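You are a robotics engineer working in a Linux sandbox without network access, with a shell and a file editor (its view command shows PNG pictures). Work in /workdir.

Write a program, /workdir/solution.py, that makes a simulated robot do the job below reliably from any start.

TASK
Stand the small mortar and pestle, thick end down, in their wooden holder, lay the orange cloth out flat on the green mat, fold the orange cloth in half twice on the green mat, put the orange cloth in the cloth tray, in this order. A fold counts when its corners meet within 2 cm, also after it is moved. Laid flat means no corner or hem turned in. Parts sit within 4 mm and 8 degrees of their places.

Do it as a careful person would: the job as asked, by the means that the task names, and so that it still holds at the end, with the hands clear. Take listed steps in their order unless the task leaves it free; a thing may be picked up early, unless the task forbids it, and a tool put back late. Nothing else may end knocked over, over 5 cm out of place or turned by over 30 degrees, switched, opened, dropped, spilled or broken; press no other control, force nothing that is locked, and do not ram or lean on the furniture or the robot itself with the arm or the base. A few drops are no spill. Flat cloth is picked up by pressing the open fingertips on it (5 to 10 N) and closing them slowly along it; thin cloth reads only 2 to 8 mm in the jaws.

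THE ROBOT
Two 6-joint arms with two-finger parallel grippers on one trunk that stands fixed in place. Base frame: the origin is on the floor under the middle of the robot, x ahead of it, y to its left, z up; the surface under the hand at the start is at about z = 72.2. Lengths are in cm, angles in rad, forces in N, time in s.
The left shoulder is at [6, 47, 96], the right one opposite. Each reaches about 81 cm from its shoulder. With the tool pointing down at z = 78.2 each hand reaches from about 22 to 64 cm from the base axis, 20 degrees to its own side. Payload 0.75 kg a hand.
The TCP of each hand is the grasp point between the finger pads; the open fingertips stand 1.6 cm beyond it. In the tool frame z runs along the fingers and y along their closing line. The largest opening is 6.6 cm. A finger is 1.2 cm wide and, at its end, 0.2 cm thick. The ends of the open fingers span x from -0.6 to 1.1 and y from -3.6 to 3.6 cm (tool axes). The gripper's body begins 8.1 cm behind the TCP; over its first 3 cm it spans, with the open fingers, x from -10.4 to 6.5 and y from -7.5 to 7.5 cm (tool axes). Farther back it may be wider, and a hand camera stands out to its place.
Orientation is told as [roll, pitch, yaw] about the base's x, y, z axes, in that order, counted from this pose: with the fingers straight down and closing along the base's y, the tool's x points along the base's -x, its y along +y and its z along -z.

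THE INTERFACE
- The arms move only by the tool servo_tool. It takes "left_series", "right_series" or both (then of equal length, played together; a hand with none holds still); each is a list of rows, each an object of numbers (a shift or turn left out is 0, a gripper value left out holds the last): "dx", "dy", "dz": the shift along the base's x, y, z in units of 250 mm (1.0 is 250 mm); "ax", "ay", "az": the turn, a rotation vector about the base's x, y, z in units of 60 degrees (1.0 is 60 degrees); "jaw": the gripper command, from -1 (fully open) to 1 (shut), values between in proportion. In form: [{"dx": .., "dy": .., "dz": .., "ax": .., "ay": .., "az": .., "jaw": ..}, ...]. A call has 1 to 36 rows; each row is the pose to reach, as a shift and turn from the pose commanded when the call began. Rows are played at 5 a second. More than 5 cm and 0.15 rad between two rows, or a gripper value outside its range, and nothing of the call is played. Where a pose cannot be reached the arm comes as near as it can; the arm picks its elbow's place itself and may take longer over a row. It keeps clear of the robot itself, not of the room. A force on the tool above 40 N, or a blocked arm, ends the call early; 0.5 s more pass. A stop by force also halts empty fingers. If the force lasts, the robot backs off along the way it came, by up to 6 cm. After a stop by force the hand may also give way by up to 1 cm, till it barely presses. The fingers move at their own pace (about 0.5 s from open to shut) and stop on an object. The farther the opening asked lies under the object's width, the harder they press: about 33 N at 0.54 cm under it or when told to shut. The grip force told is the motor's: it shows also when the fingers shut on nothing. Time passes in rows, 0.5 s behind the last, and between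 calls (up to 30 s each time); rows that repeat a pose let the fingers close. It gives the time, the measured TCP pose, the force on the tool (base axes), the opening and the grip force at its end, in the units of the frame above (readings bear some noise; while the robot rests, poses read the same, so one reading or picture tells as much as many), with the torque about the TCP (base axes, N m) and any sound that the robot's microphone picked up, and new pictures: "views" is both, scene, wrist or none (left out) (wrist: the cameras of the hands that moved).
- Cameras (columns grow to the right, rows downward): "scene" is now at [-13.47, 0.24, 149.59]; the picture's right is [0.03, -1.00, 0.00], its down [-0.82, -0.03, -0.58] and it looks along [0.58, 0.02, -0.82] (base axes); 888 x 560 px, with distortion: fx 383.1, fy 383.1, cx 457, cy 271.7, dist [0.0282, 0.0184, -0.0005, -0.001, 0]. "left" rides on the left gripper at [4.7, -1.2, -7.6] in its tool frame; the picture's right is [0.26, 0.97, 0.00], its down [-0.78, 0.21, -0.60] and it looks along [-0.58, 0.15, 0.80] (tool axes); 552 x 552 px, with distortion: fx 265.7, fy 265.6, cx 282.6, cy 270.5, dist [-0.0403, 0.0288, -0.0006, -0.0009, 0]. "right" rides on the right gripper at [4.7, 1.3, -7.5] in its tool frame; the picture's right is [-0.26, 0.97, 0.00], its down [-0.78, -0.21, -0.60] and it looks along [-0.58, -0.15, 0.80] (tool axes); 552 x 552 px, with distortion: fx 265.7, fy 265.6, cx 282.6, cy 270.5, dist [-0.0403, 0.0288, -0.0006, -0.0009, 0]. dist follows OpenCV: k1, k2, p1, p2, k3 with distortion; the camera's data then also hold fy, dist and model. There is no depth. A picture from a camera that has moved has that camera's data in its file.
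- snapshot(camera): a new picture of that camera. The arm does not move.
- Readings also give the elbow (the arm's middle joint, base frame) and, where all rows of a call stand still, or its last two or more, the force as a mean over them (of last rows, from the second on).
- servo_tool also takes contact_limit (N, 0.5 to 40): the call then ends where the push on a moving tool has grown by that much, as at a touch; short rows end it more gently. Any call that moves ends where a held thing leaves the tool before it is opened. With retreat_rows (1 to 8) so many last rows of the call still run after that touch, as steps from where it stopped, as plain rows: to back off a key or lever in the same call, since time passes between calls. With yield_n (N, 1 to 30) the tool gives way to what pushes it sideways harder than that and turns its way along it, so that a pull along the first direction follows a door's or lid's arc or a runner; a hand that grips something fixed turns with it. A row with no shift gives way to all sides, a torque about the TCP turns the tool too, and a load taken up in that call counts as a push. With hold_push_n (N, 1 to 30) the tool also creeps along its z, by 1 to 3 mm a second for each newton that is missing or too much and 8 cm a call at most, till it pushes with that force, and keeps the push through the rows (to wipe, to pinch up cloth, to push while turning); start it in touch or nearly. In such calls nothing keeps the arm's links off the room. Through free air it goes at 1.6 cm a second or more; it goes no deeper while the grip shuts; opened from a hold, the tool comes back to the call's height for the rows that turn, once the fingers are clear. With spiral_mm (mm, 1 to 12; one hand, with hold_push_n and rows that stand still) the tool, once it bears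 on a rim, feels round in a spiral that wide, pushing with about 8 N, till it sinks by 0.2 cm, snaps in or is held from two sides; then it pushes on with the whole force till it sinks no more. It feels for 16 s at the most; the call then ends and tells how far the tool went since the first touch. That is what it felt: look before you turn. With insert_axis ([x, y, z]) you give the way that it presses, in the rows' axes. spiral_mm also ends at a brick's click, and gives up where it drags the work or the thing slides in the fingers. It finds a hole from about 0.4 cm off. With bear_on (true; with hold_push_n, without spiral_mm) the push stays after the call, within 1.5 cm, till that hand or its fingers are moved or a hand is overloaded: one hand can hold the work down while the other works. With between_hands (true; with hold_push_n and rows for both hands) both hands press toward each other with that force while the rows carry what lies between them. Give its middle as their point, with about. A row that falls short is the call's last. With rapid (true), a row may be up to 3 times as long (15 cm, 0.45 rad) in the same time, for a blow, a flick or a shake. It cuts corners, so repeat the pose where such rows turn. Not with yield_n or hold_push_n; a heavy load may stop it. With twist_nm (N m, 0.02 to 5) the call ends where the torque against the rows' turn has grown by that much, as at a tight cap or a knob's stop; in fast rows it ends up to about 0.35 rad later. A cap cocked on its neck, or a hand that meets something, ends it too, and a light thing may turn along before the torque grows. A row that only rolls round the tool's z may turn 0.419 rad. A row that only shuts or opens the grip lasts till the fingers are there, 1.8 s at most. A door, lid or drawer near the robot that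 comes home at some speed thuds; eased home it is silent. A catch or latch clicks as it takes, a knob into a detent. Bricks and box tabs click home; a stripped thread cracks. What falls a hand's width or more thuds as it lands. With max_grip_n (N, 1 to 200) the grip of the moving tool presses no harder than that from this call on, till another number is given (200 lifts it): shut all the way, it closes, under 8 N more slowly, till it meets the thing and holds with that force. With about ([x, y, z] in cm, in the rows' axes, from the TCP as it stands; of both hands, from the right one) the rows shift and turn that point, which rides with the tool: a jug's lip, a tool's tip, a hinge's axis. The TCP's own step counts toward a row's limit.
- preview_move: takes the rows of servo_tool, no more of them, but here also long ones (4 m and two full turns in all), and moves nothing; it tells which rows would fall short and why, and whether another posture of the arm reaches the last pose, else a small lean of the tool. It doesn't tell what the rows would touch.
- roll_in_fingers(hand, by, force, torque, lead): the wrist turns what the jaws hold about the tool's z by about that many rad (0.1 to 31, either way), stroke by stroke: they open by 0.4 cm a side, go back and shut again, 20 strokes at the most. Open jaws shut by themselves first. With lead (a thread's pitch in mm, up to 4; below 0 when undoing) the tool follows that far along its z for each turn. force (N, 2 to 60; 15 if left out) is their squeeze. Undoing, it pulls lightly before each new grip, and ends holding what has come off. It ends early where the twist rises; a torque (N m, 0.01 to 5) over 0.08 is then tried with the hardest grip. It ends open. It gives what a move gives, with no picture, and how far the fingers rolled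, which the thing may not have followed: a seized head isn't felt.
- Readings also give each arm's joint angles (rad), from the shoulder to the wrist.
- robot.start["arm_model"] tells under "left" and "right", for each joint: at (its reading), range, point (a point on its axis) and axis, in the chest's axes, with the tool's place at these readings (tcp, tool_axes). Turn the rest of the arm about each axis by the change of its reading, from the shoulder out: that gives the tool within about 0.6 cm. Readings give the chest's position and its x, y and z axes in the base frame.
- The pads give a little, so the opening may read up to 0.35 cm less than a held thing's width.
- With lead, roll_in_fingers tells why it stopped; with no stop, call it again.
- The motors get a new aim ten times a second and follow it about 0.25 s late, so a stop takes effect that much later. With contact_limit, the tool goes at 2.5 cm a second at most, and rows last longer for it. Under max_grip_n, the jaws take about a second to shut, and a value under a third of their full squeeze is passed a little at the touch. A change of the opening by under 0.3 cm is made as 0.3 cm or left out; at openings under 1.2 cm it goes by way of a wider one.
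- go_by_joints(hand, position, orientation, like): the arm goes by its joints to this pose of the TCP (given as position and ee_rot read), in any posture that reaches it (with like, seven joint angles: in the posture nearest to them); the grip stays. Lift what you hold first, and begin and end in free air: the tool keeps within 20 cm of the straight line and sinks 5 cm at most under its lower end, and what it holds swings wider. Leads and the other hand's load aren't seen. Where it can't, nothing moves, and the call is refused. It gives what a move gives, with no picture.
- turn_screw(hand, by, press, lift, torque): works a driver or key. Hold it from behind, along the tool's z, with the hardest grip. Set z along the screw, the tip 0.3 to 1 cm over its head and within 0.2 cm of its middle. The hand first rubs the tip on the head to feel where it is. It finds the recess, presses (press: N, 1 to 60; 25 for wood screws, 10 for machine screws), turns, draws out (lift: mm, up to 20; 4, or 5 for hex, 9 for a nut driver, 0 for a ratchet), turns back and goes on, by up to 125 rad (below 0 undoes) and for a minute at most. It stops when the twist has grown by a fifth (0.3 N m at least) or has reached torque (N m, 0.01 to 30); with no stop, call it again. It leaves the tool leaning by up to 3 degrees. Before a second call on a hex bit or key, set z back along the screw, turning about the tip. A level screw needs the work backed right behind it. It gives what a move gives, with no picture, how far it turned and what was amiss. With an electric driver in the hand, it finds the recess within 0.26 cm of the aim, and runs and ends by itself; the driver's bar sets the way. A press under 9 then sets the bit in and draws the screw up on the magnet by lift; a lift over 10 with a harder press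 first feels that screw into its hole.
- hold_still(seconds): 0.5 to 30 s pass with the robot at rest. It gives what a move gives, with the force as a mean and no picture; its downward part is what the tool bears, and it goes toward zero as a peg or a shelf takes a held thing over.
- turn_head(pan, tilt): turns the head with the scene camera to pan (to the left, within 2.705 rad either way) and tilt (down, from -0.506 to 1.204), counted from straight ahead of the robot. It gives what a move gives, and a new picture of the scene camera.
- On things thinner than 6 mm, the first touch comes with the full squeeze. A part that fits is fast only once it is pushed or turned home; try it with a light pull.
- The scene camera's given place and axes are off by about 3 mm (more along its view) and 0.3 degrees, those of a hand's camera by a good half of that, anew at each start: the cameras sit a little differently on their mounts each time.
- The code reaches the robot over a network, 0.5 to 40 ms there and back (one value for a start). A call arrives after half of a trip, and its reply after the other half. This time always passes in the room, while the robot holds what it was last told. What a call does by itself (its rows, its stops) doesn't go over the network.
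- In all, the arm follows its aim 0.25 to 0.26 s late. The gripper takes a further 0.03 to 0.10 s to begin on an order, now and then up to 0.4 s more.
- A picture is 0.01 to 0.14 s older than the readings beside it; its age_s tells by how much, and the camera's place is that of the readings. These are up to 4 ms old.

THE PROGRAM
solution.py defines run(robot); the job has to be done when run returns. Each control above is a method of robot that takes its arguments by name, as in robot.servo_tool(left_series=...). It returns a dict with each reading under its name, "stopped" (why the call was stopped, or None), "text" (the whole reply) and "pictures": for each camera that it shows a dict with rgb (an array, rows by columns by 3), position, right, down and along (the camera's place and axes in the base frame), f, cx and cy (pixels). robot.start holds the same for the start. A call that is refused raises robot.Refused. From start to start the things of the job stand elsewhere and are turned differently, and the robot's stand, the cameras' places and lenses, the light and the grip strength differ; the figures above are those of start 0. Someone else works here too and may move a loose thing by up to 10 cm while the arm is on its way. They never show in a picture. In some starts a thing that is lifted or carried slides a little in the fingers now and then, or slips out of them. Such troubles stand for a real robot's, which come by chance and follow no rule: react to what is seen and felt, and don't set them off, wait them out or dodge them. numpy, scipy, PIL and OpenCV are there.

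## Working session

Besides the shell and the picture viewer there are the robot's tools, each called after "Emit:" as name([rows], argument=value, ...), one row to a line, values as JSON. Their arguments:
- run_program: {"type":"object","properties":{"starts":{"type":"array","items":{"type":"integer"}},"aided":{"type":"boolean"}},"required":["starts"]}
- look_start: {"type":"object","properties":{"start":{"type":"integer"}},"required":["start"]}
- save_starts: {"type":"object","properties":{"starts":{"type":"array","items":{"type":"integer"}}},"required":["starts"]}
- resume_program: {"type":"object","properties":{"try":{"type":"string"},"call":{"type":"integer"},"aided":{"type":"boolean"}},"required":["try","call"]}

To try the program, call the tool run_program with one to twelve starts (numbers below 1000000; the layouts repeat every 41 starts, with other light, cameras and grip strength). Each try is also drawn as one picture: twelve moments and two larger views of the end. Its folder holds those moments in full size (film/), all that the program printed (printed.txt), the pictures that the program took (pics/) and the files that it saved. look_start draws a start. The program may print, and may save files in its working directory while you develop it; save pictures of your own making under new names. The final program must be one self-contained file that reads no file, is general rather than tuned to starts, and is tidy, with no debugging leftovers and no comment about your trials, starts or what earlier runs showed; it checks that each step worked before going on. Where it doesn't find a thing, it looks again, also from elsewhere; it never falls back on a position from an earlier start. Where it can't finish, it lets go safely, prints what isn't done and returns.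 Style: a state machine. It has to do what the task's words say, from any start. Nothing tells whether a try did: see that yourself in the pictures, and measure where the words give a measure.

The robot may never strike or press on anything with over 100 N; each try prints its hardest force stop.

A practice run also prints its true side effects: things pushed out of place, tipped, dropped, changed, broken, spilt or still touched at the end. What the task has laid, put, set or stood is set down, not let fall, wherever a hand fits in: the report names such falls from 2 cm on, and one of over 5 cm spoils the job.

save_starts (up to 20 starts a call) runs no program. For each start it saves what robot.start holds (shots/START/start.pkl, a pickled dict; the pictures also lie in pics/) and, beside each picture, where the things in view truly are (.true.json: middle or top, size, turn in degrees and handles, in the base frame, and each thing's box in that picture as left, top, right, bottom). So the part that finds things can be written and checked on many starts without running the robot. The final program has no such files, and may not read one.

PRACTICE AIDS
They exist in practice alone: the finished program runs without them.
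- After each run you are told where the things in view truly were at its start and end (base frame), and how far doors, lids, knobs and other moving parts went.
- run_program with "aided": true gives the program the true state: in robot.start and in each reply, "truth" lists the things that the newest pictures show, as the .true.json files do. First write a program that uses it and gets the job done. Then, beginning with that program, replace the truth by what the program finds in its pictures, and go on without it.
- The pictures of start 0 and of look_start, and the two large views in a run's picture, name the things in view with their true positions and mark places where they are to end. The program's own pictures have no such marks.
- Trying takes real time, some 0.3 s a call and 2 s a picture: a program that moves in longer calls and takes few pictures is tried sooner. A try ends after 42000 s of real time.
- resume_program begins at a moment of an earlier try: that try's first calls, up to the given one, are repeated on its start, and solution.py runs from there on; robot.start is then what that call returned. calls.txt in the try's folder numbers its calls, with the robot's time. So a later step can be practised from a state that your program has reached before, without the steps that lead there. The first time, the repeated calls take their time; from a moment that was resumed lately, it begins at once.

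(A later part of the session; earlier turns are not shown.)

```bash
cd /workdir; ls; ls src dev; wc -l src/*
```

```text
__pycache__
dev
pics
runs
shots
solution.py
src
start0
dev:
a1.py
a2.py
a3.py
a4.py
a5.py
a6.py
build.sh
e1.py
e10.py
e11.py
e12.py
e13.py
e14.py
e15.py
e16.py
e17.py
e18.py
e19.py
e2.py
e20.py
e21.py
e22.py
e23.py
e24.py
e25.py
e26.py
e27.py
e28.py
e29.py
e3.py
e30.py
e31.py
e32.py
e33.py
e4.py
e5.py
e6.py
e7.py
e8.py
e9.py
flat.py
geo.py
harness.py
lg
lib0.py
mont.py
ocol.py
old_60_v3.py
old_80_v3.py
put.py
side.py
sol.py
sub.py
t.py
t1.py
t2.py
t3.py
t4.py
t5.py
t6.py
t7.py
tips.py
top.py
tr.sh
vw.py
xcal.py
xcloth.py
xfilm.py
xjob.py
xpiece.py
xrub.py
xscoop.py
xstroke.py
xtrial.py
z.py
z2.py
z3.py
zside.py

src:
10_core.py
20_mat.py
30_bench.py
40_pieces.py
45_stand.py
50_cloth.py
60_handle.py
80_job.py
  393 src/10_core.py
  207 src/20_mat.py
   98 src/30_bench.py
  219 src/40_pieces.py
  112 src/45_stand.py
  168 src/50_cloth.py
  316 src/60_handle.py
  406 src/80_job.py
 1919 total
```

```bash
cd /workdir; cat src/10_core.py src/30_bench.py
```

```text
from itertools import product

import cv2
import numpy as np
from scipy.ndimage import gaussian_filter1d
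from scipy.optimize import least_squares, minimize
from scipy.spatial.transform import Rotation

cv2.setNumThreads(1)

# Lengths are in cm and angles in rad, in the base frame.
MAT_Z = 72.2
TABLE_Z = 72.0
MAT_HALF = np.array([20.0, 21.0])
MAT_LINE_INSET = 0.85
DECK_X = 18.0
DECK_Z = 84.3
AHEAD = np.array([1.0, 0.0])
UP = np.array([0.0, 0.0, 1.0])

HANDS = ("left", "right")
SIDE = {"left": 1.0, "right": -1.0}
OTHER = {"left": "right", "right": "left"}
FULL_OPENING = 6.6
FINGERTIP = np.array([0.3, 0.0, 1.6])
FINGER_OUTLINE = np.array([[0.53, 4.5, 1.6], [0.84, 3.3, 1.6], [-0.15, 3.3, 1.6], [-1.46, 4.0, 1.6]])
FINGERS_DOWN = np.diag([-1.0, 1.0, -1.0])
JOINT_FRICTION = np.array([0.0028, 0.005, 0.0075, 0.003, 0.003, 0.003])
SHOULDER_FRICTION_PER_CM = 0.00017
SHOULDER_SAG_PER_CM = 0.0003
ROW_TIME = 0.2
ROW_FIELDS = ("dx", "dy", "dz", "ax", "ay", "az", "jaw")
ROW_UNITS = np.repeat([25.0, np.pi / 3, -FULL_OPENING / 2], [3, 3, 1])
MAX_ROWS = 36


class Trouble(Exception):
    """A step did not come out as intended."""


# ---------------------------------------------------------------- geometry

def turn(vector):
    return cv2.Rodrigues(np.asarray(vector, float))[0]


def turn_between(new, old):
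    return Rotation.from_matrix(new @ old.T).as_rotvec()


def norm(vectors):
    return np.linalg.norm(vectors, axis=-1)


def unit(vectors):
    return vectors / (norm(vectors)[..., None] + 1e-9)


def heading(angle):
    return np.stack([np.cos(angle), np.sin(angle)], -1)


def bearing(vectors):
    return np.arctan2(vectors[..., 1], vectors[..., 0])


def left_of(vectors):
    return np.stack([-vectors[..., 1], vectors[..., 0]], -1)


def turned(vectors, angle):
    return vectors * np.cos(angle) + left_of(vectors) * np.sin(angle)


def wrap(angle, period=2 * np.pi):
    return (angle + period / 2) % period - period / 2


def pose(xy, z, yaw=0.0, lean=(0.0, 0.0)):
    """Place of the point between the fingertips, yaw, and the way the fingers lean from straight down."""
    return np.array([xy[0], xy[1], z, yaw, lean[0], lean[1]], float)


def raised(base, by):
    return base + pose((0, 0), by)


def shifted(base, by, lean=(0.0, 0.0)):
    return base + pose(by, 0, 0, lean)


def backed_off(base, by):
    return base - by * np.r_[tool_axes(base)[:, 2], 0, 0, 0]


def tool_axes(hand_pose):
    return turn([hand_pose[5], -hand_pose[4], 0]) @ turn([0, 0, hand_pose[3]]) @ FINGERS_DOWN


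# ---------------------------------------------------------------- cameras and arms

class View:
    """A picture with the best known pose of its camera."""

    def __init__(self, picture):
        self.rgb = np.ascontiguousarray(picture["rgb"])
        self.place = np.array(picture["position"], float)
        axes = np.column_stack([picture["right"], picture["down"], picture["along"]])
        self.axes = Rotation.from_matrix(axes).as_matrix()
        self.focal = np.array([picture["f"], picture.get("fy", picture["f"])], float)
        self.middle = np.array([picture["cx"], picture["cy"]], float)
        self.distortion = np.array(picture.get("dist", np.zeros(5)), float)
        self.tool = None

    def rays(self, pixels):
        """Directions through pixels, in the camera's axes."""
        ideal = (np.asarray(pixels, float).reshape(-1, 1, 2) - self.middle) / self.focal
        flat = cv2.undistortPoints(ideal, np.eye(3), self.distortion).reshape(-1, 2)
        return np.column_stack([flat, np.ones(len(flat))])

    def on_plane(self, pixels, z):
        rays = self.rays(pixels) @ self.axes.T
        return self.place[:2] + rays[:, :2] * ((z - self.place[2]) / np.minimum(rays[:, 2], -1e-3))[:, None]

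    def pixels(self, points):
        local = (np.asarray(points, float) - self.place) @ self.axes
        depth = np.maximum(local[..., 2], 1e-3)
        x, y = np.clip(local[..., 0] / depth, -3, 3), np.clip(local[..., 1] / depth, -3, 3)
        k1, k2, p1, p2, k3 = self.distortion
        r2 = x * x + y * y
        radial = 1 + r2 * (k1 + r2 * (k2 + r2 * k3))
        u = x * radial + 2 * p1 * x * y + p2 * (r2 + 2 * x * x)
        v = y * radial + p1 * (r2 + 2 * y * y) + 2 * p2 * x * y
        return np.stack([u, v], -1) * self.focal + self.middle


class Arm:
    """Kinematics of one arm, with the faults that make it differ from its readings."""

    # Joint offsets, base shift, base tilt, link stretch, camera shift, camera turn.
    FAULT_SPREAD = np.repeat([0.04, 0.25, 0.005, 0.12, 0.2, 0.003], [6, 3, 2, 2, 3, 3])
    NO_FAULTS = np.zeros(len(FAULT_SPREAD))

    def __init__(self, hand, start):
        model = start["arm_model"][hand]
        chest = np.array(start["chest position"], float)
        self.hand = hand
        self.used = [i for i, axis in enumerate(model["axis"]) if any(axis)]
        self.axis = unit(np.array(model["axis"], float)[self.used])
        self.point = np.array(model["point"], float)[self.used] + chest
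        self.at = np.array(model["at"], float)[self.used]
        self.limits = np.array(model["range"], float)[self.used]
        self.tcp = np.array(model["tcp"], float) + chest
        self.axes = Rotation.from_matrix(np.array(model["tool_axes"], float).T).as_matrix()
        self.shoulder = self.point[1]
        self.faults = self.NO_FAULTS.copy()
        self.drift = np.zeros(6)
        self.read(start)
        camera = View(start["pictures"][hand])
        place, axes, _ = self.chain(self.joints, self.NO_FAULTS)
        self.mount = axes.T @ (camera.place - place), axes.T @ camera.axes
        self.goal = self.measured(0.0)
        self.opening = FULL_OPENING
        self.anchor(self.joints)

    def chain(self, joints, faults):
        """TCP, tool axes and Jacobian."""
        axes, shift = np.eye(3), np.zeros(3)
        hinges, pivots = np.empty((6, 3)), np.empty((6, 3))
        for i, angle in enumerate(joints + faults[:6] - self.at):
            hinges[i], pivots[i] = axes @ self.axis[i], axes @ self.point[i] + shift
            axes = axes @ turn(self.axis[i] * angle)
            shift = pivots[i] - axes @ self.point[i]
        place = axes @ self.tcp + shift
        jacobian = np.vstack([np.cross(hinges, place - pivots).T, hinges.T])
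        place = place + faults[11:13] @ unit(pivots[[2, 4]] - pivots[[1, 2]])
        tilt = turn([faults[9], faults[10], 0])
        return pivots[0] + faults[6:9] + tilt @ (place - pivots[0]), tilt @ axes @ self.axes, jacobian

    def solve(self, place, axes, joints, faults):
        """Joint angles near the given ones for a tool pose."""
        weight = np.repeat([1.0, 20.0], 3)
        for _ in range(40):
            at, now, jacobian = self.chain(joints, faults)
            miss = np.r_[place - at, turn_between(axes, now)] * weight
            if norm(miss) < 0.01:
                break
            jacobian = jacobian * weight[:, None]
            step = np.linalg.solve(jacobian.T @ jacobian + 0.5 * np.eye(6), jacobian.T @ miss)
            joints = joints + step / max(1.0, np.abs(step).max() / 0.3)
        return joints, norm(miss)

    def joints_for(self, hand_pose, near):
        axes = tool_axes(hand_pose)
        joints, miss = self.solve(hand_pose[:3] - axes @ FINGERTIP, axes, near, self.faults)
        if miss > 0.3 or np.any(joints < self.limits[:, 0]) or np.any(joints > self.limits[:, 1]):
            raise Trouble(f"the {self.hand} hand cannot reach {hand_pose.round(1)}")
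        return joints

    def reaches(self, hand_pose):
        """Whether the arm is neither stretched, nor at the shoulder's end, nor straight at the wrist in this pose."""
        upper, fore = norm(self.point[[2, 4]] - self.point[[1, 2]])
        fingers = tool_axes(hand_pose)[:, 2]
        wrist = hand_pose[:3] - (norm(self.tcp - self.point[4]) + FINGERTIP[2]) * fingers - self.shoulder
        span = norm(wrist)
        if span > upper + fore - 2.2:
            return False
        rise = np.arcsin(wrist[2] / span)
        rise += np.arccos(np.clip((upper ** 2 + span ** 2 - fore ** 2) / (2 * upper * span), -1, 1))
        forearm = unit(wrist - upper * np.r_[np.cos(rise) * unit(wrist[:2]), np.sin(rise)])
        across = np.r_[left_of(unit(wrist[:2])), 0]
        return rise > 0.21 and np.cross(across, forearm) @ fingers + 0.6 * abs(across @ fingers) > 0.2

    def can_take(self, hand_pose):
        """Whether the arm comes to this pose in its usual posture, clear of the joints' ends."""
        if not self.reaches(hand_pose):
            return False
        swing = -SIDE[self.hand] * bearing(self.outward(hand_pose))
        usual = np.array([swing, 0.6, 1.5, 0.0, 0.9, swing + SIDE[self.hand] * hand_pose[3]])
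        try:
            joints = self.joints_for(hand_pose, usual)
        except Trouble:
            return False
        return abs(joints[3]) < 2.0 and 0.15 < joints[4] < self.limits[4, 1] - 0.1 and abs(joints[5]) < 2.9

    def outward(self, xy):
        return unit(np.asarray(xy[:2], float) - self.shoulder[:2])

    def within_reach(self, hand_pose):
        """The pose with the fingers leaning away from the shoulder, or toward it, as far as the reach calls for."""
        for lean in sorted(0.03 * np.arange(-25, 40), key=abs):
            leaning = shifted(hand_pose, (0, 0), lean * self.outward(hand_pose))
            if self.reaches(leaning):
                return leaning
        raise Trouble(f"the {self.hand} hand cannot reach {hand_pose[:3].round(1)}")

    def read(self, reply):
        axes = Rotation.from_euler("xyz", reply[self.hand + "_ee_rot"]).as_matrix() @ FINGERS_DOWN
        joints = np.array(reply[self.hand + "_joint angles"], float)[self.used]
        self.joints, _ = self.solve(np.array(reply[self.hand + "_position"]), axes, joints, self.NO_FAULTS)
        self.width = reply[self.hand + "_grip_width"]
        self.force = np.array(reply[self.hand + "_contact_force"], float)

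    def measured(self, near_yaw=None):
        """The pose that the hand has truly come to."""
        near_yaw = self.goal[3] if near_yaw is None else near_yaw
        place, axes, _ = self.chain(self.joints, self.faults)
        tip = place + axes @ FINGERTIP
        lean = unit(axes[:2, 2]) * np.arccos(np.clip(-axes[2, 2], -1, 1))
        upright = turn([-lean[1], lean[0], 0]) @ axes @ FINGERS_DOWN
        return pose(tip, tip[2], near_yaw + wrap(bearing(upright[:, 0]) - near_yaw), lean)

    def camera(self, joints, faults):
        place, axes, _ = self.chain(joints, faults)
        return place + axes @ (self.mount[0] + faults[13:16]), axes @ turn(faults[16:19]) @ self.mount[1]

    def lag(self, joints):
        """How far friction and weight keep each joint from its command."""
        place, axes, _ = self.chain(joints, self.NO_FAULTS)
        lever = norm((place - 15 * axes[:, 2] - self.shoulder)[:2]) * np.eye(6)[1]
        return JOINT_FRICTION + SHOULDER_FRICTION_PER_CM * lever, SHOULDER_SAG_PER_CM * lever

    def command(self, joints):
        """The pose to command for the arm to come to these joints."""
        friction, sag = self.lag(joints)
        return self.chain(joints + friction * self.drift - sag, self.NO_FAULTS)[:2]

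    def anchor(self, wanted):
        """Takes it that the arm, sent to the wanted joints, has come to rest in free air."""
        self.drift = np.clip(self.drift + (wanted - self.joints) / self.lag(self.joints)[0], -1, 1)
        self.aim = self.command(self.joints)

    def halt(self):
        """After a stop the robot commands the pose that it measures."""
        self.goal = self.measured()
        self.aim = self.chain(self.joints, self.NO_FAULTS)[:2]

    def commands(self, poses, pressing=False):
        joints = self.joints
        for hand_pose in poses:
            before, joints = joints, self.joints_for(hand_pose, joints)
            if not pressing:
                self.drift = np.clip(self.drift + (joints - before) / 0.001, -1, 1)
            yield self.command(joints)


class Rig:
    """Moves the hands through true poses and takes pictures."""

    def __init__(self, robot):
        self.robot = robot
        self.arms = {hand: Arm(hand, robot.start) for hand in HANDS}
        self.scene_shift = np.zeros(3)

    def look(self, camera):
        reply = self.robot.snapshot(camera=camera)
        view = View(reply["pictures"][camera])
        if camera == "scene":
            view.place += self.scene_shift
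        else:
            arm = self.arms[camera]
            if camera + "_position" in reply:
                arm.read(reply)
            view.place, view.axes = arm.camera(arm.joints, arm.faults)
            view.tool = arm.chain(arm.joints, arm.faults)[:2]
        return view

    def move(self, paths, speed=20.0, openings=None, touching=False, least_time=0.0, **options):
        """Takes hands through their waypoints together; returns why it was stopped, or None."""
        paths = {hand: np.vstack([self.arms[hand].goal, path]) for hand, path in paths.items()}
        longest = max(map(len, paths.values()))
        paths = {hand: np.pad(path, ((0, longest - len(path)), (0, 0)), "edge") for hand, path in paths.items()}
        steps = np.array([np.diff(path, axis=0) for path in paths.values()])
        spans = np.maximum(norm(steps[..., :3]) / speed, norm(steps[..., 3:]) / 0.62).max(0) + 1e-6
        knots = np.r_[0, np.cumsum(spans)]
        count = int(np.ceil(max(knots[-1] + min(knots[-1], 0.4), least_time) / ROW_TIME))
        pace = np.minimum(np.minimum(np.arange(1, count + 1), np.arange(count, 0, -1)), 3)
        times = np.cumsum(pace) / pace.sum() * knots[-1]
        tracks = {}
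        for hand, path in paths.items():
            poses = np.column_stack([np.interp(times, knots, column) for column in path.T])
            arm = self.arms[hand]
            widths = np.linspace(arm.opening, (openings or {}).get(hand, arm.opening), count + 1)[1:]
            tracks[hand] = [(*aim, width) for aim, width in zip(arm.commands(poses, "hold_push_n" in options), widths)]
        stopped = self.play(tracks, **options)
        for hand, path in paths.items():
            arm = self.arms[hand]
            if not stopped:
                arm.goal = path[-1]
                if not touching:
                    arm.anchor(arm.joints_for(arm.goal, arm.joints))
        return stopped

    def play(self, tracks, **options):
        """Sends tracks of (place, axes, opening) in as many calls and rows as the robot's limits ask for."""
        arms = [self.arms[hand] for hand in tracks]
        ahead = list(zip(*tracks.values()))
        while ahead:
            rows = [np.array([np.r_[np.zeros(6), arm.opening] for arm in arms])]
            while ahead and len(rows) <= MAX_ROWS - 3 and norm(rows[-1][:, 3:6]).max() < 2.6:
                reached = ahead.pop(0)
                row = np.array([np.r_[place - arm.aim[0], turn_between(axes, arm.aim[1]), opening]
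                                for arm, (place, axes, opening) in zip(arms, reached)])
                step = row - rows[-1]
                parts = 1 + int(max(norm(step[:, :3]).max() / 4.9, norm(step[:, 3:6]).max() / 0.147))
                rows += list(np.linspace(rows[-1], row, parts + 1)[1:])
            values = np.array(rows[1:]) / ROW_UNITS + np.eye(7)[6]
            reply = self.robot.servo_tool(**options, **{
                arm.hand + "_series": [dict(zip(ROW_FIELDS, row)) for row in values[:, i].tolist()]
                for i, arm in enumerate(arms)})
            for arm, (place, axes, opening) in zip(arms, reached):
                arm.aim, arm.opening = (place, axes), opening
            for arm in self.arms.values():
                arm.read(reply)
            if reply["stopped"] or "out of reach" in reply["text"]:
                for arm in arms:
                    arm.halt()
                return reply["stopped"] or "a hand fell short"
        return None

    def allows(self, hand, poses):
        """Whether the robot lets a hand go through these poses, for all it knows of its own body."""
        arm, rows = self.arms[hand], []
        joints = arm.joints
        for hand_pose in poses:
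            joints = arm.joints_for(hand_pose, joints)
            place, axes = arm.command(joints)
            row = np.r_[place - arm.aim[0], turn_between(axes, arm.aim[1])] / ROW_UNITS[:6]
            rows.append(dict(zip(ROW_FIELDS, row.tolist() + [-1])))
        return "short by" not in self.robot.preview_move(**{hand + "_series": rows})["text"]

    def grip(self, openings, steps=1, **options):
        """Moves only the fingers."""
        tracks = {}
        for hand, opening in openings.items():
            arm = self.arms[hand]
            tracks[hand] = [(*arm.aim, width) for width in np.linspace(arm.opening, opening, steps + 1)[1:]]
        return self.play(tracks, **options)

    def settle(self, hands, within=0.15):
        """Works off what is left between the hands and their goals."""
        for _ in range(4):
            off = [hand for hand in hands if norm((self.arms[hand].measured() - self.arms[hand].goal)[:3]) > within]
            if not off:
                return
            self.move({hand: self.arms[hand].goal for hand in off})

    def wait(self, seconds):
        reply = self.robot.hold_still(seconds=seconds)
        for arm in self.arms.values():
            arm.read(reply)


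# ---------------------------------------------------------------- room for the hands

def hand_points(hand_pose, opening):
    """Points on the outside of a hand: fingers, rail, camera and the bracket opposite it."""
    half = opening / 2
    side = [(x, half + 0.3, 1.6) for x in (-0.5, 1.1)] + [(x, half + 0.9, -1.0) for x in (-1.0, 1.3)]
    side += [(x, half + 2.2, -7.0) for x in (-1.5, 1.5)] + [(x, 7.5, z) for x in (-2, 2) for z in (-8.1, -10)]
    side += [(6.5, 3, -8.1), (5.5, 3, -6.8), (6.5, 3, -12), (-10.4, 2.5, -9), (-10.4, 2.5, -13), (-6, 2.5, -9)]
    points = np.vstack([side, np.array(side) * (1, -1, 1)])
    return hand_pose[:3] + (points - FINGERTIP) @ tool_axes(hand_pose).T


def hands_apart(poses):
    first, second = (hand_points(hand_pose, FULL_OPENING) for hand_pose in poses)
    return norm(first[:, None] - second).min() > 4.5 and (first.mean(0) - second.mean(0))[:2] @ (poses[0] - poses[1])[:2] > 0


class Bench:
    """What is known to stand on the table, as boxes of middle, yaw, half sizes and top."""

    def __init__(self, mat):
        self.mat = mat
        self.boxes = {"mat": (mat[:2], mat[2], MAT_HALF, 0.0)}
        self.seated = set()

    def gap(self, name, xy):
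        """How far places lie outside a thing's box."""
        if name not in self.boxes:
            return np.full(np.shape(xy)[:-1], np.inf)
        middle, yaw, half, _ = self.boxes[name]
        return (np.abs(turned(np.asarray(xy)[..., :2] - middle, -yaw)) - half).max(-1)

    def covers(self, name, xy, margin):
        return self.gap(name, xy) < margin

    def floor(self, xy):
        """The height at which things stand in these places."""
        height = np.where(self.covers("mat", xy, 0), MAT_Z, TABLE_Z)
        for name, level in (("holder", HOLDER_FLOOR), ("tray", TRAY_FLOOR)):
            height = np.where(self.covers(name, xy, 0), level, height)
        return height

    def seat(self, piece):
        """Where the foot of a piece stands in the holder."""
        middle, yaw = self.boxes["holder"][:2]
        return np.r_[middle + piece.seat_offset * heading(yaw), HOLDER_FLOOR]

    def circle_at(self, piece):
        """The circle that shows at a piece's seat."""
        return piece.top_circle if piece in self.seated else piece.seat_circle

    def seat_seen(self, piece, xy):
        middle, *rest = self.boxes["holder"]
        self.boxes["holder"] = (middle + xy - self.seat(piece)[:2], *rest)

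    def skyline(self, places, margin):
        """Heights along a way that clear everything near it, with one rise and one fall."""
        tops = np.max([self.covers(name, places, margin) * box[3] for name, box in self.boxes.items()], 0, initial=MAT_Z)
        return np.minimum(np.maximum.accumulate(tops), np.maximum.accumulate(tops[::-1])[::-1])

    def has_room(self, hand_pose, opening, ignoring=("cloth",), spare=0.0):
        points = hand_points(hand_pose, opening)
        x, _, z = points.T
        blocked = (x < DECK_X + spare) & (z < DECK_Z)
        blocked |= x > self.mat[0] + MAT_HALF[0] + np.where(z < MAT_Z + 4, 4, 6.5) - spare
        blocked |= (z < MAT_Z + 1.5) & (norm(points - hand_pose[:3]) > 7)
        for name, box in self.boxes.items():
            if name not in ignoring:
                blocked |= self.covers(name, points, 0.7 + spare) & (z < box[3] + 0.7)
        return not blocked.any()


def parked(hand):
    return pose((28, 44 * SIDE[hand]), 98, -0.3 * SIDE[hand])


def reachable(rig, paths):
    return {hand: [rig.arms[hand].within_reach(each) for each in np.atleast_2d(path)] for hand, path in paths.items()}


def travel(rig, paths, **options):
    """A move that nothing should stop."""
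    stopped = rig.move(reachable(rig, paths), **options)
    if stopped:
        raise Trouble(stopped)


def withdraw(rig, hands=HANDS):
    """Takes open hands up and out of the scene camera's view."""
    paths = {}
    for hand in hands:
        now = rig.arms[hand].goal
        if norm(now - parked(hand)) > 0.5:
            paths[hand] = [backed_off(now, np.clip(82 - now[2], 0, 9)), parked(hand)]
    if paths:
        travel(rig, paths)
```

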